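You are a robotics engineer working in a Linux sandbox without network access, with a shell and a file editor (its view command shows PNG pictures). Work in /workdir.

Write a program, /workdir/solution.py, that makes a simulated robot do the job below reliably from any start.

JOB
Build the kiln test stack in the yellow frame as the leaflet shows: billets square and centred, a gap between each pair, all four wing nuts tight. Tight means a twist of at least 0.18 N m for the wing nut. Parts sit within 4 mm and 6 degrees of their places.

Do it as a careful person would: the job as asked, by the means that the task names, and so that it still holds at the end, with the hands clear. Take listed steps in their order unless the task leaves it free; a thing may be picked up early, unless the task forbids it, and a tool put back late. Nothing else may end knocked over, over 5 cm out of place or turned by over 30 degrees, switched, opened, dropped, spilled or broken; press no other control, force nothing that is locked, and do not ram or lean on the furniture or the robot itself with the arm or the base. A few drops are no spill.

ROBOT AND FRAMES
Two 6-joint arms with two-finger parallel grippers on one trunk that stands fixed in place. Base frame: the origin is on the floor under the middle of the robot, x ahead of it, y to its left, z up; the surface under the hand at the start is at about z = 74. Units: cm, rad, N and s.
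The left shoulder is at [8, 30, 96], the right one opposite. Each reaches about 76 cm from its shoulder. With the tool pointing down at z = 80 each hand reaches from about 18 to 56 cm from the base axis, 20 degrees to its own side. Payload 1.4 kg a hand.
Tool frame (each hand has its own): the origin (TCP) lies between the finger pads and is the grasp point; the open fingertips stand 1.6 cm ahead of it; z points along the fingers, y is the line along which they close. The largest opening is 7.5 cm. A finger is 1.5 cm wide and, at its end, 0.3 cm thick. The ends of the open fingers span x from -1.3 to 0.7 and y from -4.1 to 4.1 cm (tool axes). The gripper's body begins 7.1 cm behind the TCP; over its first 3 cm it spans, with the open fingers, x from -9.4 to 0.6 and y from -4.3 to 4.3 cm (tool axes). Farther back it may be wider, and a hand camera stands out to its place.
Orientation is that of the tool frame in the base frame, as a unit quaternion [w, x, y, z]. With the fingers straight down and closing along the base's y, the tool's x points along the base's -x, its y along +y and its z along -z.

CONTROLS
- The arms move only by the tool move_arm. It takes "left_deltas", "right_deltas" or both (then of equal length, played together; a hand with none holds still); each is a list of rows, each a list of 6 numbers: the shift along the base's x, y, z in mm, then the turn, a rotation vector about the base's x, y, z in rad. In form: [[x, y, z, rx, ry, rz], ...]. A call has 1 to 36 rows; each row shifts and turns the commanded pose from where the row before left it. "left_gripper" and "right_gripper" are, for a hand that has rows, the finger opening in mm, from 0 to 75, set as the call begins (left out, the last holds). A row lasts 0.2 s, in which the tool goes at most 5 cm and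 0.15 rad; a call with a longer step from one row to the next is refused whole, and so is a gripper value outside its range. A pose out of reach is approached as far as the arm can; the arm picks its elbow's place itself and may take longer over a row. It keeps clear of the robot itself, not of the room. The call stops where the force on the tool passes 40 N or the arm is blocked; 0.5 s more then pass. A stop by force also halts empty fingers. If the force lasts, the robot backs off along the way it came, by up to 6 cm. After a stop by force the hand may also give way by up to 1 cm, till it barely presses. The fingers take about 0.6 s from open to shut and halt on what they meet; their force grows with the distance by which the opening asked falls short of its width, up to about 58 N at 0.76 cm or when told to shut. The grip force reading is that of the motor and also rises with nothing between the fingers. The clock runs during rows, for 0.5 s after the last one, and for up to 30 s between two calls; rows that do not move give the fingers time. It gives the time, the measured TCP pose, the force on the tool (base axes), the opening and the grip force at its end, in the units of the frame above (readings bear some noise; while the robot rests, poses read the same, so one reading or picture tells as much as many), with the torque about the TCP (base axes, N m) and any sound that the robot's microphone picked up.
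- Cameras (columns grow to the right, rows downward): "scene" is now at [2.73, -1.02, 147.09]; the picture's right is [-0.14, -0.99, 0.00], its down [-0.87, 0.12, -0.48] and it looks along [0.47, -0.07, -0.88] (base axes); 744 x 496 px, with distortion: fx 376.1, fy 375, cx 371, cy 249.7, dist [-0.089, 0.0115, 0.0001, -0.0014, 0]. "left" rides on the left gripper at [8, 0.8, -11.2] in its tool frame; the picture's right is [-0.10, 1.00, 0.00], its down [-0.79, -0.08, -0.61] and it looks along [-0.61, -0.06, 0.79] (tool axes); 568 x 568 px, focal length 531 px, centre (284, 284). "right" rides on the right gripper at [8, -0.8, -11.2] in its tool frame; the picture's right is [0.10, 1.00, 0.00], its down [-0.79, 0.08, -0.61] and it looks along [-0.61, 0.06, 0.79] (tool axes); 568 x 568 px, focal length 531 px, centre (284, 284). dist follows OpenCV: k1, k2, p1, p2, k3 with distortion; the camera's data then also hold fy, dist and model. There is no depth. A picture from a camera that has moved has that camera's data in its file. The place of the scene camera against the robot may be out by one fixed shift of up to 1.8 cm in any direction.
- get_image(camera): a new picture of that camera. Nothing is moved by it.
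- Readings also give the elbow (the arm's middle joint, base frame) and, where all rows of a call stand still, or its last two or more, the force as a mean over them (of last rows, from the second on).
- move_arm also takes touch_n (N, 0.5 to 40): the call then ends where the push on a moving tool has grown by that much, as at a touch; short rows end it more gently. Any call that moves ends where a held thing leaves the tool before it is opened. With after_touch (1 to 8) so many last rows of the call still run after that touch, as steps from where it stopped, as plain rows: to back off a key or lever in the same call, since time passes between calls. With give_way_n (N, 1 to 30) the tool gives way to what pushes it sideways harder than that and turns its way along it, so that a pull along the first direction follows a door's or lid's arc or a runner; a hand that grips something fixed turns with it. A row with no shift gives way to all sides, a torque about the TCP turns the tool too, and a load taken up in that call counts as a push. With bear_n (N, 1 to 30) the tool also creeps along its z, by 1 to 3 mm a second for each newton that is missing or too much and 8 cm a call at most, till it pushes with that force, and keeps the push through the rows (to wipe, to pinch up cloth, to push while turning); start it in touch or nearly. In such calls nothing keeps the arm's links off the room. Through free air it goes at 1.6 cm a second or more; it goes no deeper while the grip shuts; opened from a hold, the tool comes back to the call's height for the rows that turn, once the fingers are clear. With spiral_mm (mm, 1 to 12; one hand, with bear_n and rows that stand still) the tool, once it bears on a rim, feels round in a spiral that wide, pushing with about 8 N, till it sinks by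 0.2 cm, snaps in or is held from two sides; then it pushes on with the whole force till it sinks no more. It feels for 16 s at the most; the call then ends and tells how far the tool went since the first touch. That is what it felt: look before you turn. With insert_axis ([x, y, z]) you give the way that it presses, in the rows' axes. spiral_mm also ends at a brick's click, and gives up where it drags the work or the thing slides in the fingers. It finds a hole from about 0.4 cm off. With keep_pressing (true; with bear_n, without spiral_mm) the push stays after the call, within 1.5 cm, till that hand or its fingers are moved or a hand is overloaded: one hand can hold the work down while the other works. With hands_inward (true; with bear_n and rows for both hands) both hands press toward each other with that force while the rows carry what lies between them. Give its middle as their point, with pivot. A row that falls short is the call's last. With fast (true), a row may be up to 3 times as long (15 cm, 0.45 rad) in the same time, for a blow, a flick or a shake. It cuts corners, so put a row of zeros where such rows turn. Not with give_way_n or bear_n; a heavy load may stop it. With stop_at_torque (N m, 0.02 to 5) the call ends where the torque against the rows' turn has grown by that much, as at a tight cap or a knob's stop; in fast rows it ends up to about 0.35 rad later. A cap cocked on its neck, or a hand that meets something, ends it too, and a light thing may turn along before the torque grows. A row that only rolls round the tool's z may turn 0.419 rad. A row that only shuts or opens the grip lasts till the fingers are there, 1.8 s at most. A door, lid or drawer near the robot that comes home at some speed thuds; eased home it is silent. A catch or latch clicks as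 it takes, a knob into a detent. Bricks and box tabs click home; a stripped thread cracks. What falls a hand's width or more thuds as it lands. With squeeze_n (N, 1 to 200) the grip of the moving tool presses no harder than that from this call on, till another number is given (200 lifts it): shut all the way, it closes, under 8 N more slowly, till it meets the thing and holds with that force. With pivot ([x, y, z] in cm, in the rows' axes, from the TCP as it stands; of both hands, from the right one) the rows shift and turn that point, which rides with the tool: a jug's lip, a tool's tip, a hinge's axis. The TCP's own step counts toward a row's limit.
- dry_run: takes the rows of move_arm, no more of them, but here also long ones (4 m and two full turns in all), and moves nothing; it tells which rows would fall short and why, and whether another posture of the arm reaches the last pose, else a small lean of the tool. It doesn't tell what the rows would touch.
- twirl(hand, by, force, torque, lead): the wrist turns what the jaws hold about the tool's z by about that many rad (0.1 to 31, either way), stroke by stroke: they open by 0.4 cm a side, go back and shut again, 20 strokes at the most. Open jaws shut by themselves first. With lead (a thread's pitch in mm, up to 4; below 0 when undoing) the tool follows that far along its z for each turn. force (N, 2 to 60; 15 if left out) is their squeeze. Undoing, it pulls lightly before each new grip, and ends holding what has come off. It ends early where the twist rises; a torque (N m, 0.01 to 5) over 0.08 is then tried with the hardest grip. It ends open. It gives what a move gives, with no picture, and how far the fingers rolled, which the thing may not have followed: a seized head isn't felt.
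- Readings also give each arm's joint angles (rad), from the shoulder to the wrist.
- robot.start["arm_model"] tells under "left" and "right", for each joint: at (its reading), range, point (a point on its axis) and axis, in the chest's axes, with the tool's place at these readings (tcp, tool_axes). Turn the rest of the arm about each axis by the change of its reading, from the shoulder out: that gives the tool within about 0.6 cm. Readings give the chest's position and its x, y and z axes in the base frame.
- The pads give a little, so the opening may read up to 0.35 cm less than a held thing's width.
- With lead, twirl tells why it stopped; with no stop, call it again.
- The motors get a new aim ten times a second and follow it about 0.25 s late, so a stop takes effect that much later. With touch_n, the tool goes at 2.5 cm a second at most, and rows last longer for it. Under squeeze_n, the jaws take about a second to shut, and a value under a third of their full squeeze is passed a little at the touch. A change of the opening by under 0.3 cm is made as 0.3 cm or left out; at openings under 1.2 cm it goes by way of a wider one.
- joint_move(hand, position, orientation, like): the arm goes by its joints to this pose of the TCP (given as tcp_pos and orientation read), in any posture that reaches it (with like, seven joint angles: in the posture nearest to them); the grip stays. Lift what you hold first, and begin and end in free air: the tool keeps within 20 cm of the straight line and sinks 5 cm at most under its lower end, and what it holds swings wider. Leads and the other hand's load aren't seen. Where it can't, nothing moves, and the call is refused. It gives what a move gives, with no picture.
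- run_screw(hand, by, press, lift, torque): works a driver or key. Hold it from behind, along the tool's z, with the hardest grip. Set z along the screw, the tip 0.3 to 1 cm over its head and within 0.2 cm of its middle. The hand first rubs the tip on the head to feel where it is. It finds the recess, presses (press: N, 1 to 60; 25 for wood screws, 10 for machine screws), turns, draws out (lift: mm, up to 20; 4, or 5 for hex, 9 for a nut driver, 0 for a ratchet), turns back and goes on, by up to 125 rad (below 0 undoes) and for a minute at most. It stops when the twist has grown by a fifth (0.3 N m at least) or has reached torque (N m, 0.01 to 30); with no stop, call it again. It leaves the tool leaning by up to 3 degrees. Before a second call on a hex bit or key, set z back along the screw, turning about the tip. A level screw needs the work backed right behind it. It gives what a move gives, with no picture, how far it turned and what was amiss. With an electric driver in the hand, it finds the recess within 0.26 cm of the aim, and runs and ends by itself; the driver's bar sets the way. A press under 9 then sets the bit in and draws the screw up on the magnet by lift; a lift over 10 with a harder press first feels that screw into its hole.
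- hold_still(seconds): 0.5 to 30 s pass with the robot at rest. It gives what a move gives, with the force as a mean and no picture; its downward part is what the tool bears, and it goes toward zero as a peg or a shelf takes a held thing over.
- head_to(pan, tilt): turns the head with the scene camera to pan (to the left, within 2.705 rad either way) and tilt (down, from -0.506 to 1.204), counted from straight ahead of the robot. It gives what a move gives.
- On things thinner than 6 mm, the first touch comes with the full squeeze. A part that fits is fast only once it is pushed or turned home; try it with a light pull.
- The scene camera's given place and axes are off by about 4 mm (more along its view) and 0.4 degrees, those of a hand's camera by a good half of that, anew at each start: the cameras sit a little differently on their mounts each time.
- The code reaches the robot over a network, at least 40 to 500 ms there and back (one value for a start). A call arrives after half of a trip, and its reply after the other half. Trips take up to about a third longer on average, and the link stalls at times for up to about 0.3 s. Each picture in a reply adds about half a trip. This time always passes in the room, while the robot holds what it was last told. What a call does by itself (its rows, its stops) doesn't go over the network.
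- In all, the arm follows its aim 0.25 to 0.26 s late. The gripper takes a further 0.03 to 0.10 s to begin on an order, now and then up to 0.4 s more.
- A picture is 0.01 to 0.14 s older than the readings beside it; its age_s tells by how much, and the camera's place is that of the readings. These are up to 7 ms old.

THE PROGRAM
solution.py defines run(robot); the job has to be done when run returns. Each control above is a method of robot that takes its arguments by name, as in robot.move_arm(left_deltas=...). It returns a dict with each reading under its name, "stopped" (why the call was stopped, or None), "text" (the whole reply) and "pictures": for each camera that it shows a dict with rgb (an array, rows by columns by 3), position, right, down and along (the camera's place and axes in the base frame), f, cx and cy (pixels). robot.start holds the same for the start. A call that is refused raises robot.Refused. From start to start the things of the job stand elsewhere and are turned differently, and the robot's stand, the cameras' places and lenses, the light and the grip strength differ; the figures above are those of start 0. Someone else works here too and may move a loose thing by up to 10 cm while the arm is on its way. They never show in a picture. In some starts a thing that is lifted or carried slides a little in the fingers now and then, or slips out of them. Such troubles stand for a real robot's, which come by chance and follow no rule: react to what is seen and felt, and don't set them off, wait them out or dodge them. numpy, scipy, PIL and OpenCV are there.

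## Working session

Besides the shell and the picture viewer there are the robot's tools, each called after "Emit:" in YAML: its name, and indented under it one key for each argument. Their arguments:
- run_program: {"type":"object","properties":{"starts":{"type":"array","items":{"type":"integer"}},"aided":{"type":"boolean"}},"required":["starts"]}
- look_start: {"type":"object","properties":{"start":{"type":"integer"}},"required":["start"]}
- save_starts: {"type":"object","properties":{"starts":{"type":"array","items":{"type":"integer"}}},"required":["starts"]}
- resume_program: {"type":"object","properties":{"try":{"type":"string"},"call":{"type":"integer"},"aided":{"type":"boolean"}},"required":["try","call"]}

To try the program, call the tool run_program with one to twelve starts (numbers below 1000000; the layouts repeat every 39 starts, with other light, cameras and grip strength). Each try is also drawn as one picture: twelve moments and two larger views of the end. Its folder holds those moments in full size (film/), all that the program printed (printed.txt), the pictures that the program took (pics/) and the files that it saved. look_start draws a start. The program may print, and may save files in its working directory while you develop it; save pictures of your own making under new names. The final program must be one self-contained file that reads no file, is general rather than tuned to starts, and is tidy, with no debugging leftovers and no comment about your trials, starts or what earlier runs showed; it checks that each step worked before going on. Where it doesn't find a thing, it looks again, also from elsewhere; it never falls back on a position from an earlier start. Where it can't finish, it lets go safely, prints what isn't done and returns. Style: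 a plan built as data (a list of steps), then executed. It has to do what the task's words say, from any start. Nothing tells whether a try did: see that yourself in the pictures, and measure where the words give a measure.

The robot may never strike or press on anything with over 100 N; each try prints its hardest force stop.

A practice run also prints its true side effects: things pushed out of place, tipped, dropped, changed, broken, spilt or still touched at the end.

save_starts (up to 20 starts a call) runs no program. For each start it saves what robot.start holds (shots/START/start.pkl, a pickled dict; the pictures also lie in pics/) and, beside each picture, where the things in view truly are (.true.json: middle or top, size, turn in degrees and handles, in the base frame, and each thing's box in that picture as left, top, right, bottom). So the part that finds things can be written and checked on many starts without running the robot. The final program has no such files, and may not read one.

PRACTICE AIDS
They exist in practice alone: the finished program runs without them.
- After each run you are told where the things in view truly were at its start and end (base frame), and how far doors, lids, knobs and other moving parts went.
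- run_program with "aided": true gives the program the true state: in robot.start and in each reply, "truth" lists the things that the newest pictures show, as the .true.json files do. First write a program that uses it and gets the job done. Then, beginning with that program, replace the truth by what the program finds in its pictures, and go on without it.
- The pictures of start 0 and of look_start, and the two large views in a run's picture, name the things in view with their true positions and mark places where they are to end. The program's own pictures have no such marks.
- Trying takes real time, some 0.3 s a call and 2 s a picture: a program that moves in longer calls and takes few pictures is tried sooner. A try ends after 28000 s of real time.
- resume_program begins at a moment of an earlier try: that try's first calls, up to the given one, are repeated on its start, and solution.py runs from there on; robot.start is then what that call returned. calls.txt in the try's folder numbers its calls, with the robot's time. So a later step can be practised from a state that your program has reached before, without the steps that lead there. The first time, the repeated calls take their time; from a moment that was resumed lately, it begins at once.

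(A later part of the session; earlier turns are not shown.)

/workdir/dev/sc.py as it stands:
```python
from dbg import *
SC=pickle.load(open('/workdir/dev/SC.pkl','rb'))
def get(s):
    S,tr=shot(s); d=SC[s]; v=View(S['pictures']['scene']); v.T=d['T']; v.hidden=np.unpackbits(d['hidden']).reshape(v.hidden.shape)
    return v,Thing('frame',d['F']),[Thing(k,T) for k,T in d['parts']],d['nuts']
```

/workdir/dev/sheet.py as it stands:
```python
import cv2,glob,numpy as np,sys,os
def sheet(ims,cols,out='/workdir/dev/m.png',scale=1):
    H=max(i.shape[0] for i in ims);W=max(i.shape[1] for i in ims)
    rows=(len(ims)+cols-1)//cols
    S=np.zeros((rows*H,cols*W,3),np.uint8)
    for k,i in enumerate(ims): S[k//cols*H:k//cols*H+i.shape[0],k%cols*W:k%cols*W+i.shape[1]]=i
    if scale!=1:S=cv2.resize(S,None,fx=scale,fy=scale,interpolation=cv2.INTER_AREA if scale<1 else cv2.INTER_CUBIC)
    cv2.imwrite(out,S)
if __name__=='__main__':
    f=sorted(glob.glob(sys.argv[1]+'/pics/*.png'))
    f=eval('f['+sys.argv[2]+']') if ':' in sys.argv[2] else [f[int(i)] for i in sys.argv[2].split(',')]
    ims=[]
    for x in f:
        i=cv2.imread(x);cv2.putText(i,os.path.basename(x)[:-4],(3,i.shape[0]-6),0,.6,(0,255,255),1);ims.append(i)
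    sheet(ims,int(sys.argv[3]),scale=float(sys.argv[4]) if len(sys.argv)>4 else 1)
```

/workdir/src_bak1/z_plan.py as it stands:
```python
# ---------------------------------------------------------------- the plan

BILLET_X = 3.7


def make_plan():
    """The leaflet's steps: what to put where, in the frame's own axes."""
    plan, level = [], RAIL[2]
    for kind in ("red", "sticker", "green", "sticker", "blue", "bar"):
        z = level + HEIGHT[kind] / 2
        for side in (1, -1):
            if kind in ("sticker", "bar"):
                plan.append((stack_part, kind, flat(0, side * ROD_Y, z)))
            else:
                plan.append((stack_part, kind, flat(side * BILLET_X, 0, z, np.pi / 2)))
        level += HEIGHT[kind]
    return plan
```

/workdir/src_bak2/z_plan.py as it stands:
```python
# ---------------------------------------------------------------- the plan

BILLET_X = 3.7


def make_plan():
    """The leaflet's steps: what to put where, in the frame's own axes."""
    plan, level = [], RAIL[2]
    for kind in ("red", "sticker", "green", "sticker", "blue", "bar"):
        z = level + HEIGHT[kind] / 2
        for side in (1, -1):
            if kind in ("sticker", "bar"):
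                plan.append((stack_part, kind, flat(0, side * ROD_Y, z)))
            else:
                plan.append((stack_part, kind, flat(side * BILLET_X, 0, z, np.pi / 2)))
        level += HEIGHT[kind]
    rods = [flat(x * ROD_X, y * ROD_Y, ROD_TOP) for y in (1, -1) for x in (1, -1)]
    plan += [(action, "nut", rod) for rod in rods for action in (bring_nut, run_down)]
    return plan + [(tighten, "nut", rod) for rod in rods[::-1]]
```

```bash
cd /workdir; cat src/z_plan.py; cat dev/runner.py
```

```text
# ---------------------------------------------------------------- after a setback

def put_back(room, arm):
    """Lays the held part down where it was taken from."""
    part = arm.held
    if room.frame.distance(part.T[:3, 3]) < 8:
        arm.line(raised(arm.tool(), max(0.5, TABLE + ROD_TOP + 3 - part.T[2, 3])))
    room.travel(arm, arm.solve(raised(arm.taken_at, HOVER - 1))[0])
    arm.line(raised(arm.taken_at, 0.1), 0.8)
    let_go(arm, part.T, HOVER)


def free_hands(room):
    """Empties the hands and draws them up from whatever they touch."""
    for arm in room.arms:
        part = arm.held
        if part and arm.opening < 0.3:
            room.forget(part)
            arm.held = part = None
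        if part:
            arm.hold(part)
            put_back(room, arm)
        elif not arm.is_parked():
            arm.relax()
            if arm.opening > 0.1:
                arm.set_fingers(arm.opening + 1.0)
            arm.line(raised(arm.tool(), 4))


def look_at(room, place, distance, choice):
    """Takes a hand's camera to one of the vantages of a place. Gives the arm, or None if none gets there."""
    options = vantages(room, place, distance)
    if options:
        arm, q = options[(room.setbacks - 1 + choice) % len(options)]
        room.go(arm, q, 7.5)
        return arm


def examine(room, part):
    """Finds from close by how a part lies that has turned up somewhere new."""
    for choice in range(2):
        arm = look_at(room, part.T[:3, 3], 27, choice)
        if not arm or not part.fallen and room.find_again(arm, part, 0.88):
            return
        view = room.look(arm)
        room.parts.remove(part)
        found = room.search(view, [flat_guesses, fallen_guesses], part.T[:3, 3], 6, 0.72)
        note("examined", part.kind, [(p.kind, p.fallen, is_on_edge(p), p.T[:3, 3]) for p in found], view=view, things=room.parts)
        if found:
            return
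        room.parts.append(part)
    if part.fallen:
        room.forget(part)


def look_around(room):
    """Finds the loose parts anew, with a hand's camera where the head's doesn't show them."""
    before = [part for part in room.parts if not part.fallen]
    room.survey()
    behind = [carry(room.frame.T, (18, y, 0)) for y in (0, 14, -14)]
    for part in [part for part in room.parts if part.kind != "nut"]:
        if not any(old.kind == part.kind and norm(old.T[:3, 3] - part.T[:3, 3]) < 1.0 for old in before):
            examine(room, part)
    for place in room.last_seen + behind:
        arm = any(map(room.missing, COUNTS)) and look_at(room, np.r_[place[:2], TABLE], 34, 0)
        if arm:
            view = room.look(arm)
            room.search(view, [flat_guesses, fallen_guesses], place, 22, 0.8)
            spots = TablePlan(view, room.things(), room.table).spots()
            room.parts += room.nuts_at([(score / 3, spot) for score, spot in spots if norm((spot - place)[:2]) < 18])
            note("searched", [kind for kind in COUNTS if room.missing(kind)], view=view, things=room.parts)


def recover(room):
    """Gets back to where a step can begin: hands empty, parts flat on the table, the top billets true."""
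    free_hands(room)
    look_around(room)
    for _ in range(4):
        fallen = [part for part in room.parts if part.fallen]
        if fallen:
            part = max(fallen, key=lambda part: part.T[2, 3])
            lay_flat(room, part)
            if part not in room.parts:
                look_around(room)
    height = max((part.T[2, 3] for part in room.parts if part.placed), default=0)
    if room.top_billets and height < room.top_billets[1][2, 3] + 0.5:
        true_up(room, *room.top_billets)


# ---------------------------------------------------------------- the plan

BILLET_X = 3.7
ATTEMPTS = 7


def get_ready(room, kind):
    room.survey()
    for arm in room.arms:
        room.calibrate(arm)


def clear_hands(room, kind):
    for arm in room.arms:
        room.park(arm)


def make_plan():
    """The leaflet's steps: what each is, its action, the kind of part, and places in the frame's own axes."""
    plan, level = [("find the parts", get_ready, None, [])], RAIL[2]
    for kind in ("red", "sticker", "green", "sticker", "blue", "bar"):
        z = level + HEIGHT[kind] / 2
        level += HEIGHT[kind]
        if kind in ("sticker", "bar"):
            plan += [("thread on a " + kind, stack_part, kind, [flat(0, side * ROD_Y, z)]) for side in (1, -1)]
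        else:
            places = [flat(side * BILLET_X, 0, z, np.pi / 2) for side in (1, -1)]
            plan += [("lay a %s billet" % kind, stack_part, kind, [place]) for place in places]
            plan += [("true up the %s billets" % kind, true_up, kind, places)]
    rods = [flat(x * ROD_X, y * ROD_Y, ROD_TOP) for y in (1, -1) for x in (1, -1)]
    for rod in rods:
        plan += [("set on a wing nut", bring_nut, "nut", [rod]), ("run down a wing nut", run_down, "nut", [rod])]
    plan += [("tighten a wing nut", tighten, "nut", [rod]) for rod in rods[::-1]]
    return plan + [("clear the hands", clear_hands, None, [])]


def carry_out(room, name, action, kind, places):
    """Does one step of the plan, with new attempts after setbacks. Tells whether it is done."""
    for room.setbacks in range(ATTEMPTS):
        try:
            if room.setbacks:
                recover(room)
            action(room, kind, *[room.frame.T @ place for place in places])
            return True
        except (Trouble, room.robot.Refused) as trouble:
            print("%s: %s" % (name, trouble))
            note("TROUBLE", name, trouble)
    return False


def give_up(room, steps):
    for _ in range(3):
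        try:
            free_hands(room)
            clear_hands(room, None)
            break
        except (Trouble, room.robot.Refused) as trouble:
            print("letting go:", trouble)
    print("Not done: %s, and the %d steps after it." % (steps[0][0], len(steps) - 1))


def run(robot):
    room, plan = Room(robot), make_plan()
    for index, step in enumerate(plan):
        if not carry_out(room, *step):
            return give_up(room, plan[index:])
    print("The stack is built and its four wing nuts are tight.")
"""dev only: runs the plan with notes and checkpoints"""
import pickle,os,sys,time,traceback
import numpy as np, cv2
import kiln as K
from wrap import Logged
from dbg import draw
def fmt(v):
    if isinstance(v,(float,np.floating)): return '%.2f'%v
    if isinstance(v,np.ndarray):
        if v.shape==(6,): return '['+' '.join('%.2f'%x for x in v[:3])+' | '+' '.join('%.1f'%np.degrees(x) for x in v[3:])+']'
        return '['+' '.join('%.2f'%x for x in v.ravel())+']'
    if isinstance(v,(list,tuple)): return '('+' '.join(fmt(x) for x in v)+')'
    return str(v)
class P(pickle.Pickler):
    def persistent_id(s,o):
        if isinstance(o,Logged): return 'robot'
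        if isinstance(o,K.Shape):
            for k,v in K.SHAPES.items():
                if v is o: return 'shape:'+k
            if o is K.NUT_ANY_WAY: return 'NUT_ANY_WAY'
            for k,v in K.ON_EDGE.items():
                if v is o: return 'edge:'+k
def restore(path,robot):
    class U(pickle.Unpickler):
        def persistent_load(s,i): return robot if i=='robot' else K.SHAPES[i[6:]] if i.startswith('shape:') else K.ON_EDGE[i[5:]] if i.startswith('edge:') else getattr(K,i)
    return U(open(path,'rb')).load()
def setup(robot):
    robot=Logged(robot); f=open('notes.txt','w'); os.makedirs('ov',exist_ok=True); cnt=[0]
    def note(*v,view=None,things=(),**k):
        s='%d '%robot.n+' '.join(fmt(x) for x in v)
        if view is not None:
            cnt[0]+=1; cv2.imwrite('ov/%03d.jpg'%cnt[0],draw(view,[t for t in things if t],text=f'{cnt[0]} #{robot.n} {v[0]}')); s+=f' <{cnt[0]}>'
        print(s,file=f,flush=True)
    K.note=note
    return robot
def checkpoint(room,name):
    P(open(f'ck_{name}.pkl','wb')).dump(room); K.note('CHECKPOINT',name,'call',room.robot.n,'t',max(a.reply.get('time',0) for a in room.arms))
def resume(robot,run,name):
    import glob
    return restore(glob.glob(f'/workdir/runs/{run}*')[0]+f'/ck_{name}.pkl',robot)
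_resume=resume
def resume(robot,run,name):
    room=_resume(robot,run,name)
    if room.leaflet and not hasattr(room.leaflet.shape,'hulls'): room.leaflet.shape=K.Shape(boxes=room.leaflet.shape.boxes)
    return room
_resume2=resume
def resume(robot,run,name):
    room=_resume2(robot,run,name)
    if not hasattr(room,'blanks'): room.blanks=[]
    for a in room.arms:
        if not hasattr(a,'torque'): a.torque=np.zeros(3)
    return room
def full(robot,run=None,ck=None,stop=None,fix=None):
    import resource
    cv2.setNumThreads(1)
    robot=setup(robot)
    room=resume(robot,run,ck) if run else K.Room(robot)
    if fix: fix(room)
    plan=K.make_plan()
    try:
        for i in range(int(ck)+1 if run else 0,stop or len(plan)):
            K.note('STEP',i,plan[i][0])
            if not K.carry_out(room,*plan[i]):
                K.give_up(room,plan[i:]); break
            checkpoint(room,i)
        else: print('done')
    except Exception:
        print(traceback.format_exc()[-900:])
    print('cpu %.0f s, mem %.0f MB'%(time.process_time(),resource.getrusage(resource.RUSAGE_SELF).ru_maxrss/1024))
_resume3=resume
def resume(robot,run,name):
    room=_resume3(robot,run,name)
    if not hasattr(room,'top_billets'): room.top_billets=None
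    for p in room.parts+[room.frame,room.leaflet]:
        if not hasattr(p,'fallen'): p.fallen=False
    for a in room.arms:
        if not hasattr(a,'surprise'): a.surprise=0
    return room
```

```bash
cd /workdir; grep -n "STEP\|TROUBLE\|CHECKPOINT" runs/040_start202/notes.txt | tail -30; echo; awk '/STEP 6 /,0' runs/040_start202/notes.txt | grep -v "candidate\|fallen \|settle\| fit " | cut -c1-220 | head -120
```

```text
1:0 STEP 0 find the parts
44:29 CHECKPOINT 0 call 29 t 77.80
45:29 STEP 1 lay a red billet
62:46 CHECKPOINT 1 call 46 t 109.30
63:46 STEP 2 lay a red billet
80:67 CHECKPOINT 2 call 67 t 158.60
81:67 STEP 3 true up the red billets
87:70 CHECKPOINT 3 call 70 t 170.50
88:70 STEP 4 thread on a sticker
111:99 CHECKPOINT 4 call 99 t 220.30
112:99 STEP 5 thread on a sticker
148:143 CHECKPOINT 5 call 143 t 315.80
149:143 STEP 6 lay a green billet
170:159 CHECKPOINT 6 call 159 t 346.40
171:159 STEP 7 lay a green billet
179:169 TROUBLE lay a green billet the green slipped out of the fingers
231:183 TROUBLE lay a green billet the fingers missed the green
296:198 TROUBLE lay a green billet the green isn't where it was
345:211 TROUBLE lay a green billet the green isn't where it was
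410:227 TROUBLE lay a green billet the green isn't where it was
476:247 TROUBLE lay a green billet the green isn't where it was
541:266 TROUBLE lay a green billet the green isn't where it was

143 STEP 6 lay a green billet
143 move green right 1.57 [38.54 -33.53] [4.52 -0.00 0.91] 0.15 6.90
145 found green True [38.58 -33.55 75.20] 175.66 <30>
148 closed 5.17 [-1.20 -0.20 2.50]
150 held green (0.82 179) [-0.05 -0.03 0.03 | -0.1 0.5 -0.0] <31>
152 held green (0.73 172) [-0.09 -0.01 -0.30 | 0.5 3.5 0.5] <32>
152 held green (0.86 204) [-0.01 0.03 -0.39 | 0.0 3.0 0.2] <33>
154 held green (0.83 197) [-0.02 -0.00 0.03 | 0.1 0.0 0.0] <34>
156 down [-0.08 0.12 0.04 | 0.1 0.2 0.5] [0.40 2.10 2.50]
159 found green True [45.98 -15.66 82.40] -89.69 <35>
159 placed green [-0.10 0.19 0.00] 0.42
159 CHECKPOINT 6 call 159 t 346.40
159 STEP 7 lay a green billet
159 move green left 4.27 [36.93 19.77] [1.01 0.00 0.89] 0.66 6.90
163 found green True [37.10 19.85 75.20] 4.71 <36>
166 closed 5.13 [-0.30 0.20 2.30]
168 held green (1.00 231) [0.07 0.00 -0.05 | 0.5 -0.0 0.1] <37>
169 TROUBLE lay a green billet the green slipped out of the fingers
173 scene (0.91 308)
175 scene (0.93 311)
175 survey ((blue [39.60 -51.60] 0) (blue [36.20 11.10] 0) (sticker [58.30 11.00] 88) (bar [62.50 -22.10] 88) (sticker [70.20 -52.00] 110) (green [46.90 15.30] 136) (bar [57.00 -11.90] 94) (nut [36.40 -62.10] 0) (nut [27
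177 found green False [46.90 15.29 75.20] 135.88 <39>
178 examined green ((green True True [42.78 18.39 79.04])) <40>
178 lay flat left 1.02 [42.78 18.39 79.04] True [1.69 -0.00 2.80] 0.66 [40.92 23.12] 173.16
180 found green True [43.36 17.90 78.33] 134.76 <41>
183 closed 0.00 [0.90 -1.10 1.00]
183 TROUBLE lay a green billet the fingers missed the green
188 scene (0.93 314)
190 scene (0.93 311)
190 survey ((blue [36.20 11.10] 0) (blue [39.60 -51.50] 0) (sticker [58.30 10.90] 88) (bar [62.50 -22.00] 88) (sticker [70.20 -51.90] 110) (green [46.90 15.30] 136) (bar [57.00 -11.90] 94) (nut [36.40 -62.10] 0) (nut [27
192 found green False [46.91 15.29 75.20] 135.66 <43>
193 examined green () <44>
195 found green False [46.91 15.29 75.20] 135.66 <45>
196 examined green () <46>
196 move green left 11.73 [46.91 15.29] [-2.51 0.00 1.39] 0.66 5.90
198 found green False [46.91 15.29 75.20] 135.66 <47>
198 TROUBLE lay a green billet the green isn't where it was
204 scene (0.93 313)
206 scene (0.92 308)
206 survey ((blue [36.20 11.10] 0) (blue [39.60 -51.50] 0) (sticker [58.30 10.90] 88) (bar [62.40 -22.00] 88) (sticker [70.20 -51.90] 110) (green [46.90 15.20] 136) (bar [57.00 -11.90] 94) (nut [36.40 -62.00] 0) (nut [27
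208 found green False [46.89 15.20 75.20] 136.35 <49>
209 examined green ((green True True [45.77 14.23 76.90])) <50>
209 lay flat left 1.33 [45.77 14.23 76.90] True [2.61 -0.00 2.85] 0.54 [40.48 21.35] 167.28
211 found green False [45.77 14.23 76.90] 138.06 <51>
211 TROUBLE lay a green billet the green isn't where it was
217 scene (0.92 310)
219 scene (0.92 309)
219 survey ((blue [36.20 11.10] 0) (blue [39.60 -51.50] 0) (sticker [58.30 10.90] 88) (bar [62.40 -22.00] 88) (green [47.00 15.30] 136) (sticker [70.10 -51.80] 110) (bar [57.00 -11.90] 94) (nut [36.30 -62.00] 0) (nut [27
221 found green False [46.95 15.30 75.20] 135.54 <53>
222 examined green () <54>
224 found green False [46.95 15.30 75.20] 135.54 <55>
225 examined green () <56>
225 move green left 14.31 [46.95 15.30] [-2.51 0.00 1.39] 0.66 5.90
227 found green False [46.95 15.30 75.20] 135.54 <57>
227 TROUBLE lay a green billet the green isn't where it was
233 scene (0.93 315)
235 scene (0.93 311)
235 survey ((blue [36.20 11.10] 0) (blue [39.60 -51.50] 0) (sticker [58.30 10.90] 88) (bar [62.40 -22.10] 88) (sticker [70.10 -51.80] 110) (green [46.90 15.20] 136) (bar [57.00 -11.90] 94) (nut [36.30 -62.00] 0) (nut [27
237 found green False [46.91 15.22 75.20] 136.22 <59>
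238 examined green () <60>
242 found green False [46.91 15.22 75.20] 136.22 <61>
243 examined green () <62>
243 move green left 15.88 [46.91 15.22] [-2.51 0.00 1.39] 0.66 5.90
247 found green False [46.91 15.22 75.20] 136.22 <63>
247 TROUBLE lay a green billet the green isn't where it was
253 scene (0.93 314)
255 scene (0.93 312)
255 survey ((blue [36.20 11.10] 0) (blue [39.60 -51.50] 0) (sticker [58.30 10.90] 88) (bar [62.40 -22.00] 88) (green [47.00 15.30] 135) (sticker [70.10 -51.80] 110) (bar [57.00 -11.90] 94) (nut [36.30 -62.00] 0) (nut [27
258 found green False [46.98 15.29 75.20] 135.47 <65>
259 examined green () <66>
263 found green False [46.98 15.29 75.20] 135.47 <67>
264 examined green () <68>
264 move green left 16.78 [46.98 15.29] [-2.51 0.00 1.39] 0.66 5.90
266 found green False [46.98 15.29 75.20] 135.47 <69>
266 TROUBLE lay a green billet the green isn't where it was
```

```bash
cd /workdir; cat dev/ov.py; cat dev/rp.py; cat dev/t_rec.py; cat dev/ed.py; ls runs/040_start202 | head -30
```

```text
import sys,glob,cv2
from sheet import sheet
d=sorted(glob.glob(f'/workdir/runs/{sys.argv[1]}*'))[0]
sheet([cv2.imread(f'{d}/ov/{int(i):03d}.jpg') for i in sys.argv[2].split(',')],int(sys.argv[3]),scale=float(sys.argv[4]) if len(sys.argv)>4 else 1)
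"""replays a run from a checkpoint: rp.go(run, ck, hook)"""
from dbg import *
from wrap import *
import runner as R, re
def go(run,ck,hook=None,notes=False,until=10**9):
    d=glob.glob(f'/workdir/runs/{run}*')[0]
    n=int(re.search(r'CHECKPOINT %s call (\d+)'%ck,open(d+'/notes.txt').read()).group(1)) if ck is not None else 0
    rb=Replay(d,n); rb.L=rb.L[:until]
    room=R.restore(d+f'/ck_{ck}.pkl',rb) if ck is not None else K.Room(rb)
    if notes: K.note=lambda *v,**k: print(rb.n,' '.join(R.fmt(x) for x in v)[:150])
    if hook: hook(room,rb)
    try:
        for step in K.make_plan()[(ck+1 if ck is not None else 0):]:
            if not K.carry_out(room,*step): break
    except End as e: print(e)
    return room
import os
for k in ('OMP_NUM_THREADS','OPENBLAS_NUM_THREADS','MKL_NUM_THREADS'): os.environ[k]='1'
import sys; sys.path.insert(0,'/workdir/dev')
import kiln as K, runner as R, numpy as np, cv2, traceback, time
from kiln import *
RUN,CK='038_start61',100
def run(robot):
    cv2.setNumThreads(1); robot=R.setup(robot); room=R.resume(robot,RUN,CK)
    for room.setbacks in (1,2,3):
        try:
            t0=time.process_time(); recover(room); print('attempt',room.setbacks,'missing',[k for k in COUNTS if room.missing(k)],'cpu %.0f'%(time.process_time()-t0))
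            if not any(room.missing(k) for k in COUNTS if k!='nut'): break
        except Trouble as t: print(t); K.note('TROUBLE',t)
        except Exception: print(traceback.format_exc()[-700:]); return
    clear_hands(room,None); room.scene()
def sub(f,a,b,n=1):
    f='/workdir/src/'+f+'.py'
    s=open(f).read(); assert s.count(a)>=1,(f,a); open(f,'w').write(s.replace(a,b) if n==0 else s.replace(a,b,n))
calls.txt
ck_0.pkl
ck_1.pkl
ck_2.pkl
ck_3.pkl
ck_4.pkl
ck_5.pkl
ck_6.pkl
film
film.png
log.pkl
notes.txt
ov
pics
printed.txt
solution.py
```

```bash
cd /workdir/dev; python ov.py 040_start202 39,40,41,44,46,50 3 0.8
```

```text
(no output)
```

View /workdir/dev/m.png

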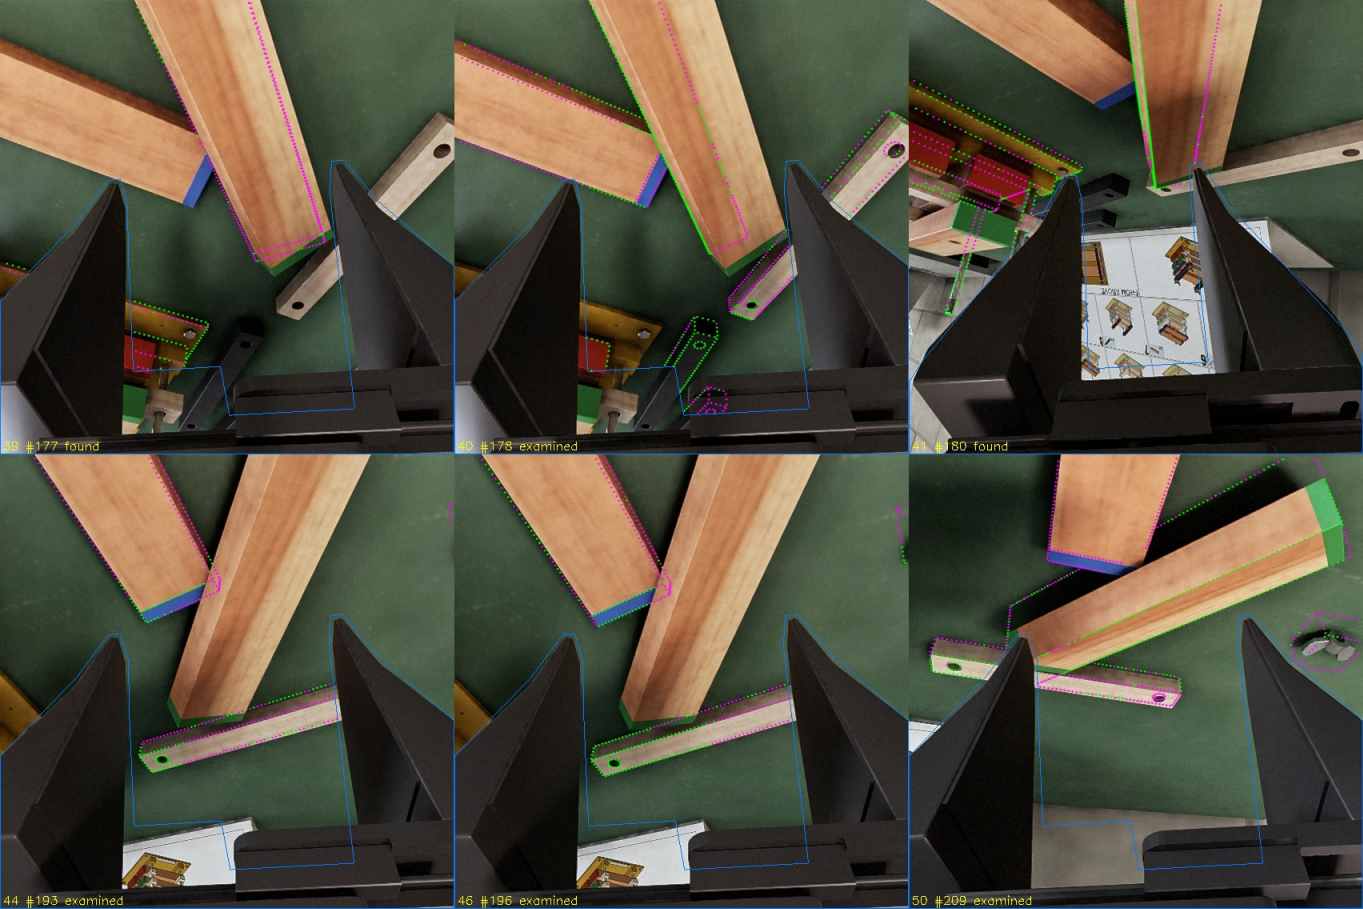

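```bash
cd /workdir; awk '/STEP 22 /,0' runs/040_start203/notes.txt | grep -v "candidate\|fallen \|settle\| fit \| scene" | cut -c1-200 | head -70; grep -n "nut move\|survey" runs/040_start203/notes.txt | cut -c1-900 | head -8
```

```text
789 STEP 22 set on a wing nut
792 nut 0.17 (0.37 85) [24.37 90.15 74.86] 87.95 84.09 -16.67 <187>
792 nut 0.34 (0.50 115) [22.34 91.52 74.86] 86.30 89.41 17.72 <188>
794 nut 0.11 (0.15 35) [24.62 89.67 75.26] 165.60 115.39 -4.51 <189>
794 nut 0.21 (0.28 76) [25.80 84.60 74.86] -169.74 86.83 -0.19 <190>
794 TROUBLE set on a wing nut what looked like a wing nut is none
801 survey ((nut [50.60 74.70] 0)) <191>
803 nut 0.36 (0.45 93) [50.59 73.56 74.92] 1.97 82.54 -26.95 <192>
803 nut 0.30 (0.31 59) [54.90 74.50 74.86] 6.42 88.74 17.48 <193>
805 nut 0.16 (0.36 85) [51.99 72.13 74.99] -136.95 107.30 -3.17 <194>
805 nut 0.30 (0.50 118) [52.16 72.25 74.85] 42.68 82.77 16.97 <195>
807 nut 0.32 (0.28 59) [52.06 75.98 75.10] -84.93 113.83 -0.88 <196>
807 nut 0.40 (0.50 98) [51.99 78.21 75.07] -86.95 106.97 -8.18 <197>
807 nut 0.28 (0.43 88) [51.85 74.11 74.00] 87.91 -0.00 0.00 <198>
807 TROUBLE set on a wing nut the wing nut can't be taken as it lies
815 survey ((nut [25.60 45.50] 0)) <199>
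817 nut 0.42 (0.50 121) [24.15 44.43 74.86] 38.07 90.00 0.61 <200>
817 nut 0.39 (0.54 120) [26.19 47.60 75.06] -1.00 112.77 -0.90 <201>
817 nut 0.43 (0.55 115) [22.34 45.77 74.86] 56.78 90.05 17.05 <202>
817 nut move left 6.60 [24.15 44.43 74.86] False 1.12 [35.87 4.47 74.21] 0.24
819 found nut False [24.15 44.43 74.86] 38.07 <203>
819 TROUBLE set on a wing nut the nut isn't where it was
825 survey ((nut [26.20 47.60] -1)) <204>
825 nut move left 4.21 [26.19 47.60 75.06] False -1.67 [31.54 30.84 74.86] 1.57
827 found nut False [26.19 47.60 75.06] -1.00 <205>
827 TROUBLE set on a wing nut the nut isn't where it was
834 survey ((nut [25.60 45.40] 0)) <206>
836 nut 0.44 (0.56 130) [26.15 45.08 74.86] -106.10 90.05 -0.52 <207>
836 nut 0.35 (0.50 94) [28.40 44.79 74.86] -120.34 90.08 -2.61 <208>
836 nut move left 4.37 [26.15 45.08 74.86] False -2.02 [32.20 29.45 74.86] 1.57
838 found nut False [26.15 45.08 74.86] -106.10 <209>
838 TROUBLE set on a wing nut the nut isn't where it was
846 survey ((nut [25.60 45.50] 0)) <210>
848 nut 0.39 (0.47 96) [25.47 47.49 75.15] 0.07 116.08 -0.07 <211>
848 nut 0.46 (0.56 120) [26.03 44.72 74.86] -106.31 90.17 15.73 <212>
848 nut 0.35 (0.55 120) [28.27 44.63 74.86] -120.75 90.17 -1.60 <213>
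848 nut move left 4.20 [25.47 47.49 75.15] False -2.03 [36.27 19.26 74.86] 1.57
850 found nut False [25.47 47.49 75.15] 0.07 <214>
850 TROUBLE set on a wing nut the nut isn't where it was
856 survey ((nut [55.10 -63.90] 0)) <215>
858 nut 0.49 (0.88 171) [55.40 -64.35 74.00] 145.36 -0.00 0.00 <216>
858 nut 0.12 (0.17 25) [56.08 -64.44 74.86] 104.62 89.97 0.66 <217>
858 TROUBLE set on a wing nut the wing nut can't be taken as it lies
32:3 survey ((blue [41.00 8.60] 0) (green [38.20 -38.40] 0) (sticker [61.20 15.20] 101) (blue [36.70 -54.20] -3) (red [37.80 -46.00] -1) (red [40.10 -2.70] 175) (sticker [54.30 -46.10] 105) (sticker [41.60 33.60] 11) (bar [64.60 -19.50] 96) (bar [58.50 -12.80] 95) (green [35.90 16.90] 0) (sticker [70.10 -54.20] 160) (nut [34.30 -65.50] 0) (nut [55.30 -63.90] 0) (nut [37.70 25.10] 0) (nut [52.10 14.90] 0)) <1>
307:299 survey ((bar [56.20 -37.20] 58) (bar [58.50 -12.80] 95) (nut [34.30 -65.60] 0) (nut [37.60 24.90] 0) (nut [51.90 14.70] 0) (nut [55.20 -63.80] 0)) <77>
345:332 survey ((bar [57.30 11.00] 95) (nut [34.30 -65.50] 0) (nut [52.00 14.80] 0) (nut [37.60 24.90] 0) (nut [55.20 -63.80] 0)) <85>
380:373 nut move left 3.38 [52.03 15.15 74.00] True 0.00 [47.60 3.57 74.00] 0.00
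390:388 nut move right 0.72 [47.59 3.49 74.00] True 0.30 [51.69 -13.06 90.30] 0.00
482:514 nut move left 1.62 [37.65 25.20 74.00] True 0.45 [35.29 -13.05 90.30] 0.00
534:574 survey ((nut [34.30 -65.50] 0) (nut [37.80 -34.20] 0)) <130>
540:581 survey ((nut [34.30 -65.50] 0) (nut [55.10 -63.80] 0)) <133>
```

```bash
cd /workdir; awk '/STEP 20 /,/STEP 22 /' runs/040_start203/notes.txt | grep -v "candidate\|fallen \|settle\| fit \| scene\|turned\|held" | cut -c1-200 | head -70; cd dev; python ov.py 040_start203 191,199,200,216 2 0.8
```

```text
567 STEP 20 set on a wing nut
569 nut 0.53 (0.90 180) [55.29 -64.40 74.00] 145.99 0.00 -0.00 <128>
569 nut 0.14 (0.21 36) [54.38 -64.31 74.86] -14.39 90.57 -16.37 <129>
569 TROUBLE set on a wing nut the wing nut can't be taken as it lies
574 survey ((nut [34.30 -65.50] 0) (nut [37.80 -34.20] 0)) <130>
576 nut 0.19 (0.27 50) [37.04 -33.41 75.16] -179.81 114.87 -1.86 <131>
576 nut 0.19 (0.25 45) [36.73 -33.77 74.89] -102.85 90.35 20.17 <132>
576 TROUBLE set on a wing nut what looked like a wing nut is none
581 survey ((nut [34.30 -65.50] 0) (nut [55.10 -63.80] 0)) <133>
583 nut 0.55 (0.92 178) [55.29 -64.42 74.00] 145.78 0.00 0.00 <134>
583 nut 0.13 (0.25 47) [53.07 -63.68 75.03] 153.78 89.61 25.48 <135>
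583 TROUBLE set on a wing nut the wing nut can't be taken as it lies
590 survey ((nut [34.30 -65.50] 0) (nut [49.30 72.30] 0)) <136>
592 nut 0.37 (0.50 107) [52.20 73.97 75.09] -89.73 114.02 -0.41 <137>
592 nut 0.28 (0.40 83) [52.12 72.13 75.18] -84.39 113.19 -4.41 <138>
594 nut 0.37 (0.54 110) [50.92 72.61 74.86] 44.21 85.05 -13.71 <139>
594 nut 0.36 (0.50 104) [50.39 72.07 74.86] 44.74 84.76 -12.28 <140>
596 nut 0.13 (0.28 57) [51.94 70.14 75.17] -175.14 114.80 -2.33 <141>
596 nut 0.33 (0.56 107) [53.53 67.88 75.15] -175.01 112.90 -3.63 <142>
596 TROUBLE set on a wing nut what looked like a wing nut is none
602 survey ((nut [34.30 -65.50] 0) (nut [37.70 -34.10] 0)) <143>
604 nut 0.22 (0.21 40) [37.60 -33.83 74.96] -92.58 89.87 23.04 <144>
604 nut 0.19 (0.23 52) [34.87 -33.75 74.86] -92.67 89.47 13.37 <145>
604 TROUBLE set on a wing nut what looked like a wing nut is none
611 survey ((nut [34.30 -65.50] 0) (nut [27.20 90.30] 0)) <146>
613 nut 0.53 (0.90 200) [33.35 -66.32 74.86] 89.51 89.77 -0.45 <147>
613 nut 0.10 (0.16 28) [33.56 -67.38 74.86] -50.81 89.53 17.07 <148>
613 nut move right 3.25 [33.35 -66.32 74.86] False 1.57 [31.91 -64.08 74.86] 1.57
615 found nut True [33.37 -66.22 74.86] 90.28 <149>
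619 reached [0.20 -0.27 0.23 | -0.7 0.1 0.1] [0.10 0.00 1.70]
620 closed 3.88 [-1.00 0.90 1.20]
625 set down [-0.10 -0.08 -0.02 | 0.1 0.5 -0.4] [0.70 0.30 0.00]
628 nut 0.55 (0.81 220) [31.98 -64.21 74.86] -60.48 89.00 -17.95 <152>
628 nut move right 5.78 [31.98 -64.21 74.86] False 1.10 [31.62 -65.62 74.19] 0.22
630 found nut True [32.01 -64.28 74.86] -60.89 <153>
634 reached [0.14 -0.36 0.33 | -0.5 -0.5 0.3] [-1.00 0.60 1.00]
635 closed 0.00 [-0.40 -0.50 1.20]
635 TROUBLE set on a wing nut the fingers missed the nut
640 survey ((nut [27.20 90.30] 0) (nut [39.50 -67.60] 0)) <154>
642 nut 0.53 (0.85 175) [38.84 -68.80 74.86] 105.75 90.03 17.71 <155>
642 nut 0.12 (0.25 53) [38.48 -68.40 75.10] -69.80 114.19 0.39 <156>
642 nut move right 4.65 [38.84 -68.80 74.86] False 2.17 [49.03 -42.39 74.86] 1.57
644 found nut True [38.90 -68.66 74.86] 105.70 <157>
649 reached [0.01 -0.13 0.28 | -0.7 -0.2 0.6] [0.20 0.50 0.40]
650 closed 3.80 [-0.80 0.40 1.10]
655 set down [0.01 -0.03 -0.10 | -5.6 -15.6 -0.3] [0.20 0.70 1.50]
658 nut 0.61 (0.89 270) [48.99 -42.17 74.86] -19.46 88.84 18.29 <162>
658 nut move right 8.08 [48.99 -42.17 74.86] False 1.10 [39.80 -53.49 74.19] 0.22
660 found nut True [49.04 -42.26 74.86] -19.83 <163>
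665 reached [0.35 -0.19 0.24 | -0.1 -1.1 -0.1] [-1.70 1.00 1.70]
666 closed 3.84 [-1.20 1.50 2.20]
671 set down [0.06 0.00 -0.01 | 0.0 -2.9 13.2] [-0.10 1.00 3.20]
674 nut 0.60 (0.83 228) [39.68 -52.70 74.00] 17.65 -0.00 -0.00 <168>
674 nut move right 3.17 [39.68 -52.70 74.00] True 0.45 [51.67 -27.06 90.30] 0.00
676 found nut True [39.75 -52.80 74.00] 17.53 <169>
679 closed 3.88 [-0.50 0.70 1.50]
701 dipped [0.21 -0.07 -1.02 | -0.5 0.6 -1.4] [-1.90 -2.20 -0.40]
705 CHECKPOINT 20 call 705 t 1569.40
705 STEP 21 run down a wing nut
705 wrench right 4.20 0.30 -45.06 90.00
707 on rod True 0.47 [-0.01 0.07 0.76] 51.87 expected 0.70 51.74 <175>
712 on rod True 0.58 [0.05 0.05 0.61] 135.57 expected 0.67 135.17 <176>
719 on rod True 0.55 [0.03 0.03 0.53] 135.19 expected 0.60 135.01 <177>
726 on rod True 0.59 [0.05 0.04 0.48] 134.71 expected 0.54 134.91 <178>
733 on rod True 0.58 [0.05 0.05 0.42] 134.79 expected 0.48 135.05 <179>
740 on rod True 0.55 [0.05 0.05 0.37] 134.88 expected 0.42 135.23 <180>
748 on rod True 0.56 [0.04 0.05 0.30] 135.21 expected 0.35 135.22 <181>
756 on rod True 0.59 [0.04 0.04 0.24] 134.74 expected 0.29 135.00 <182>
763 on rod True 0.55 [0.04 0.04 0.18] 133.94 expected 0.23 135.20 <183>
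771 on rod True 0.58 [0.04 0.05 0.12] 134.91 expected 0.17 135.36 <184>
```

View /workdir/dev/m.png

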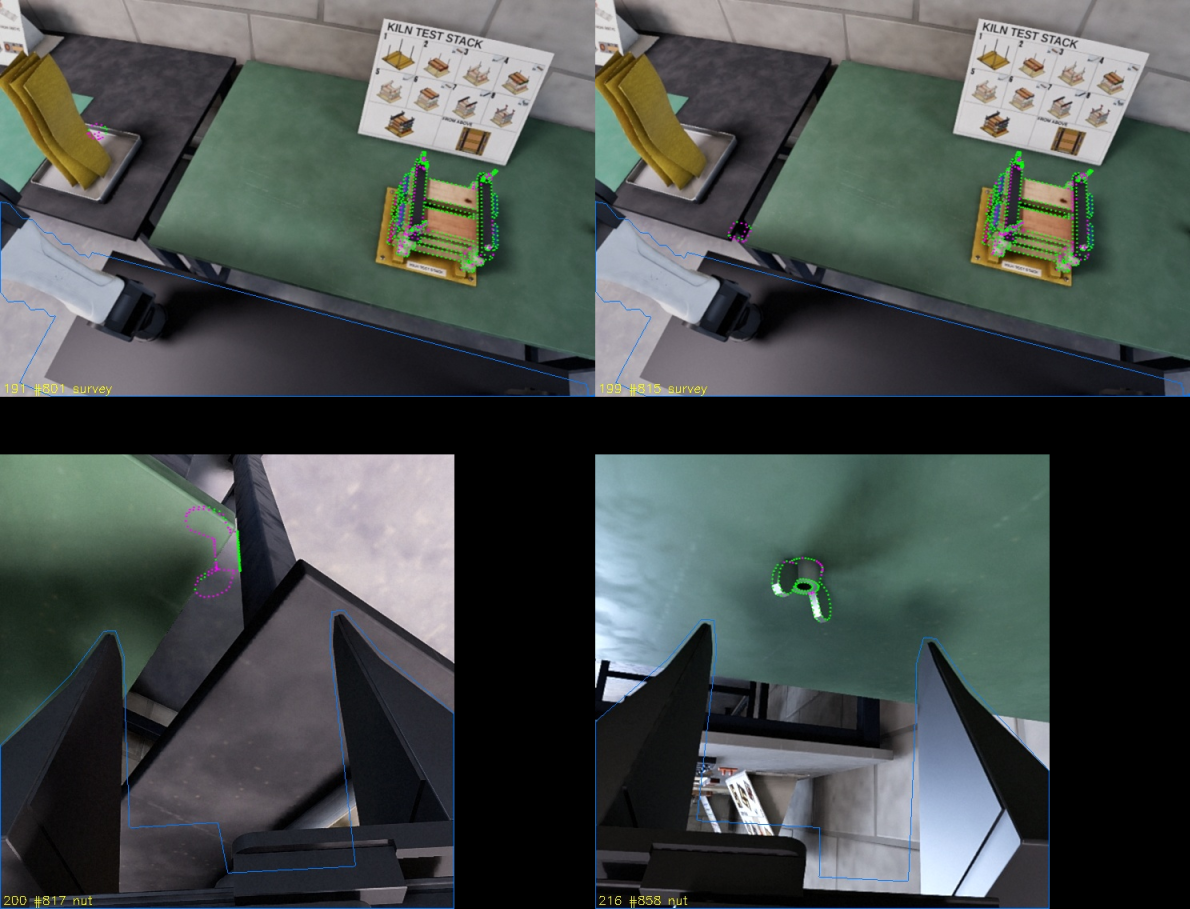

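```bash
cd /workdir; cat runs/03[3-9]*/notes.txt runs/040*/notes.txt | grep -E "^[0-9]+ nut 0" | sed 's/[()]//g' | awk '{print $3,$4}' | sort -n | awk '$1>0.28' | tr '\n' ';'; echo; ls dev; cat dev/smoke.py | head -60; cat dev/w1.py
```

```text
0.30 0.31;0.30 0.40;0.30 0.50;0.32 0.28;0.33 0.56;0.34 0.50;0.35 0.50;0.35 0.55;0.36 0.45;0.36 0.50;0.37 0.50;0.37 0.54;0.39 0.47;0.39 0.54;0.40 0.50;0.42 0.50;0.43 0.55;0.44 0.56;0.46 0.56;0.49 0.88;0.51 0.87;0.52 0.88;0.52 0.91;0.53 0.85;0.53 0.90;0.53 0.90;0.54 0.84;0.54 0.90;0.55 0.81;0.55 0.81;0.55 0.92;0.55 0.94;0.56 0.78;0.56 0.82;0.56 0.87;0.56 0.88;0.57 0.84;0.57 0.89;0.57 0.90;0.57 0.91;0.57 0.91;0.57 0.93;0.58 0.83;0.58 0.90;0.59 0.84;0.59 0.85;0.59 0.89;0.59 0.90;0.59 0.90;0.60 0.83;0.60 0.95;0.60 0.96;0.61 0.89;0.61 0.91;0.61 0.91;0.62 0.78;0.62 0.81;0.62 0.88;0.62 0.89;0.62 0.94;0.62 0.96;0.63 0.90;0.64 0.83;0.64 0.92;0.66 0.86;0.67 0.81;0.67 0.86;0.68 0.85;0.69 0.80;0.71 0.91;
D.pkl
FR.pkl
MM.pkl
SC.pkl
V.pkl
__pycache__
a.pkl
a1.py
acc.py
b.pkl
b0.py
cal.py
cal0.pkl
cal2.py
cal4.pkl
col.py
col2.py
cs.py
dbg.py
e1.py
e2.py
e3.py
e4.py
e5.py
e6.py
e7.py
e8.py
ed.py
hs.py
hs2.py
k1.py
kiln.py
lf.py
lib.py
m.png
main_run.py
med_left.png
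med_right.png
mk.sh
mk1.py
mont.py
n1.py
n2.py
n3.py
n4.py
n5.py
n6.py
n7.py
n8.py
n9.py
o1.txt
o2.txt
ov.py
p1.py
p10.py
p2.py
p3.py
p4.py
p5.py
p6.py
p7.out
p7.py
p8.py
p9.py
rp.py
runner.py
sc.py
sheet.py
smoke.py
smoke2.py
smoke3.py
stats.py
stops.py
sv.py
sv2.py
t1.py
t10.py
t11.py
t12.py
t2.py
t3.py
t4.py
t5.py
t6.py
t7.py
t8.py
t9.py
t_drop.py
t_rec.py
undef.py
w1.py
w2.py
wrap.py
xn.py
z.py
from rp import *
from sc import get
import traceback
rb=Replay('031_start42',0); room=K.Room(rb)
K.note=lambda *v,**k: None
t=time.time()
try: room.survey()
except End as e: print(e)
print([(p.kind,p.T[:2,3].round(0)) for p in room.parts], time.time()-t)
# fallen guesses on the same view
room2=R.restore(glob.glob('/workdir/runs/031_start42')[0]+'/ck_9.pkl',rb)
room2.top_billets=None
for p in room2.parts+[room2.frame,room2.leaflet]: p.fallen=False
for a in room2.arms: a.surprise=0
v,F,parts,nuts=get(3)
t=time.time(); g=fallen_guesses(v,'sticker',2,[F],(45,0,35)); print(len(g),[round(x[0],2) for x in g],time.time()-t)
class Stop(Exception): pass
def stop(*a,**k): raise Stop
K.pick=stop
for kind in('sticker','blue','bar'):
    part=room2.loose(kind)[0]
    old=part.shape,part.T.copy()
    part.shape=ON_EDGE[kind]; part.T[2,3]=TABLE+height_of(part)/2; part.fallen=True
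    t=time.time()
    try: K.lay_flat(room2,part)
    except Stop: print(kind,'planned',time.time()-t)
    except Trouble as e: print(kind,e,part.T[:2,3])
    part.shape,part.T=old; part.fallen=False
hs=HoleSearch(flat(40,0,90),room2.random)
for i in range(6):
    T=hs.aim(); print(T[:2,3],np.degrees(yaw_of(T))); hs.tapped(T,np.array([False,False]))
for nut in room2.loose('nut')[:2]:
    for tip,roll in RESTS:
        nut.shape=SHAPES['nut']; nut.T=resting(*nut.T[:2,3],0.4,tip,roll)
        t=time.time(); m=plan_nut(room2,nut,room2.frame.T@flat(ROD_X,ROD_Y,ROD_TOP)); print(tip,roll,m and (round(m.cost,1),m.goal[:3,3],tip_of(m.goal)),round(time.time()-t,1))
from rp import *
run='040_start207'
rb=Replay(run,0); room=R.restore(glob.glob('/workdir/runs/'+run)[0]+f'/ck_23.pkl',rb)
F0=room.frame.T.copy(); P0=[(p,p.T.copy()) for p in room.parts]
import pickle
SC=pickle.load(open('SC.pkl','rb'))
print(sorted({(int(round(SC[s]['F'][0,3]/5+.4)*5-2),int(round(SC[s]['F'][1,3]/5)*5)) for s in SC}))
for fx,fy in((48,-5),(48,0),(48,-10),(48,5),(48,-15),(43,-5),(43,0),(38,0),(38,-5),(33,-5)):
    d=np.array([fx,fy,TABLE])-F0[:3,3]; room.frame.T=shifted(F0,d); room.leaflet=None; out=[]
    for p,T in P0: p.T=shifted(T,d)
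    for nut in [p for p in room.parts if p.kind=='nut']:
        nut.T[2,3]=BAR_TOP+.7
        try: w=plan_wrench(room,nut); out.append(f'{w.arm.side[0]} c{w.cost:.1f} p{w.pitch} s{np.degrees(w.stroke):.0f}')
        except Trouble: out.append('NONE')
    print(fx,fy,out)
```

```bash
cd /workdir; for r in runs/040*; do echo $r; grep -E "^[0-9]+ held" $r/notes.txt | awk '{n[$1]++; l[$1]=l[$1] "\n   " $0} END{for(k in n) if(n[k]>1) print l[k]}' | grep -v "^$" | sort -s -n -k1,1 | awk '{printf "%s%s", ($1==p? "  ;;" : "\n" $1 " " $3), " " $4 " " $5 " " $6 " " $8 " " $11; p=$1}'; echo; done | cut -c1-170 | head -120; cat dev/wrap.py
```

```text
runs/040_start200

40 red (0.74 200) [0.05 -0.04 -0.1  ;; (0.74 200) [0.05 -0.04 -0.1  ;; (0.73 199) [0.05 -0.04 -0.1
42 red (0.75 203) [-0.01 0.01 0.1  ;; (0.74 201) [-0.01 0.01 0.1  ;; (0.74 201) [-0.01 0.01 0.1
102 red (0.71 127) [0.03 -0.02 -0.3  ;; (0.81 116) [-1.42 0.01 -0.6
117 red (0.71 189) [-0.06 -0.02 -0.5  ;; (0.71 37) [0.83 0.19 15.1  ;; (0.65 174) [0.02 0.01 -1.0
140 red (0.70 132) [-0.12 -0.14 3.4  ;; (0.81 155) [0.03 -0.25 2.3
165 red (0.74 131) [0.03 -0.04 -0.2  ;; (0.82 124) [-0.88 0.09 1.1
180 red (0.66 173) [-0.09 -0.04 -0.5  ;; (0.67 38) [1.17 0.13 13.8  ;; (0.59 157) [-0.09 -0.04 -0.5
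184 red (0.73 194) [-0.05 0.01 0.1  ;; (0.79 45) [1.12 0.13 15.1
251 red (0.65 173) [0.07 0.02 -1.5  ;; (0.76 202) [-0.12 -0.05 -0.3  ;; (0.63 170) [0.10 0.01 -1.6
runs/040_start201

89 sticker (0.75 144) [-0.01 0.01 0.0  ;; (0.75 144) [-0.01 0.01 0.0  ;; (0.75 144) [-0.01 0.01 0.0
95 sticker (0.56 105) [0.38 0.25 4.4  ;; (0.69 120) [-0.52 0.63 5.0  ;; (0.74 122) [-0.13 0.33 3.8
runs/040_start202

152 green (0.73 172) [-0.09 -0.30 3.5  ;; (0.86 204) [-0.01 -0.39 3.0
runs/040_start203

37 red (0.75 212) [0.07 -0.04 -0.1  ;; (0.84 239) [0.09 -0.04 -0.1
228 sticker (0.72 125) [0.01 -0.00 -0.0  ;; (0.74 128) [-0.01 0.00 -0.0  ;; (0.72 124) [0.03 -0.01 -0.0
231 sticker (0.69 118) [0.09 -0.02 -0.0  ;; (0.70 123) [0.18 -0.04 -0.1  ;; (0.71 124) [0.18 -0.04 -0.1
238 sticker (0.67 115) [-0.02 0.00 0.0  ;; (0.70 120) [-0.05 0.01 0.0  ;; (0.69 119) [-0.01 0.00 0.0
652 nut (0.75 107) [0.08 0.03 -0.3  ;; (0.75 107) [0.08 0.03 -0.3  ;; (0.74 106) [0.09 0.03 -0.3
668 nut (0.67 71) [-0.07 0.00 -0.2  ;; (0.80 105) [-0.03 -0.12 -4.9
670 nut (0.68 67) [0.16 -0.02 0.7  ;; (0.81 78) [0.42 -0.12 2.5
runs/040_start204

runs/040_start205

55 red (0.61 107) [0.09 -0.25 6.1  ;; (0.92 162) [-0.05 -0.54 8.5
76 red (0.68 189) [-0.03 0.01 -0.4  ;; (0.68 192) [-0.09 0.03 -0.3  ;; (0.68 192) [-0.09 0.03 -0.3
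runs/040_start206

runs/040_start207

118 sticker (0.65 125) [-0.22 -0.08 0.7  ;; (0.92 156) [-0.19 0.07 -0.5
557 green (0.71 199) [0.11 -0.03 0.3  ;; (0.83 219) [0.54 -0.04 0.3
711 green (0.70 202) [-0.02 -0.03 0.2  ;; (0.85 240) [0.78 -0.05 0.3
884 sticker (0.70 133) [-0.00 -0.00 0.0  ;; (0.70 133) [-0.00 -0.00 0.0  ;; (0.71 134) [-0.00 -0.00 0.0
"""dev only: logs the calls of a run"""
import pickle,os,re,sys,json,glob,copy,time
import numpy as np, cv2
def strip(r):
    r=dict(r)
    if r.get('pictures'): r['pictures']={c:{k:v for k,v in p.items() if k!='rgb'} for c,p in r['pictures'].items()}
    return r
class Logged:
    def __init__(s,robot):
        s.robot=robot; s.start=robot.start; s.Refused=robot.Refused; s.n=0
        s.number=int(re.search(r'start(\d+)',os.getcwd()).group(1))
        s.f=open('log.pkl','wb'); pickle.dump(robot.start,s.f); s.f.flush()
    def __getattr__(s,name):
        if name.startswith('__'): raise AttributeError(name)
        def call(**k):
            t=time.time(); r=getattr(s.robot,name)(**k); s.n+=1
            pickle.dump((s.n,name,k,strip(r),time.time()-t),s.f); s.f.flush()
            return r
        return call
def load(run,pics=True):
    if not os.path.isdir(run): run=sorted(glob.glob(f'/workdir/runs/{run}*'))[0]
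    f=open(run+'/log.pkl','rb'); start=pickle.load(f); L=[]
    while True:
        try: L.append(pickle.load(f))
        except EOFError: break
    files={}
    for c in('scene','left','right'): files[c]=sorted(glob.glob(run+f'/pics/*_{c}.png'),key=lambda x:int(os.path.basename(x).split('_')[0]))
    for c in files:
        ps=[r['pictures'][c] for n,name,k,r,t in L if c in (r.get('pictures') or {})]
        for p,x in zip(ps[::-1],files[c][::-1]): p['file']=x
    return start,L
def with_rgb(p):
    return {**p,'rgb':cv2.imread(p['file'])[...,::-1].copy()}
class End(Exception): pass
class Replay(Logged):
    """feeds a run's replies back, from a call on"""
    def __init__(s,run,n=0):
        s.start,s.L=load(run); s.n=n; s.Refused=KeyError
    def __getattr__(s,name):
        if name.startswith('__'): raise AttributeError(name)
        def call(**k):
            if s.n>=len(s.L): raise End(f'end of log at {name}')
            n,nm,kk,r,t=s.L[s.n]
            if nm!=name: raise End(f'diverged at {n}: {name} for {nm}')
            s.n+=1; r=dict(r)
            if r.get('pictures'): r['pictures']={c:with_rgb(p) for c,p in r['pictures'].items()}
            return r
        return call
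```

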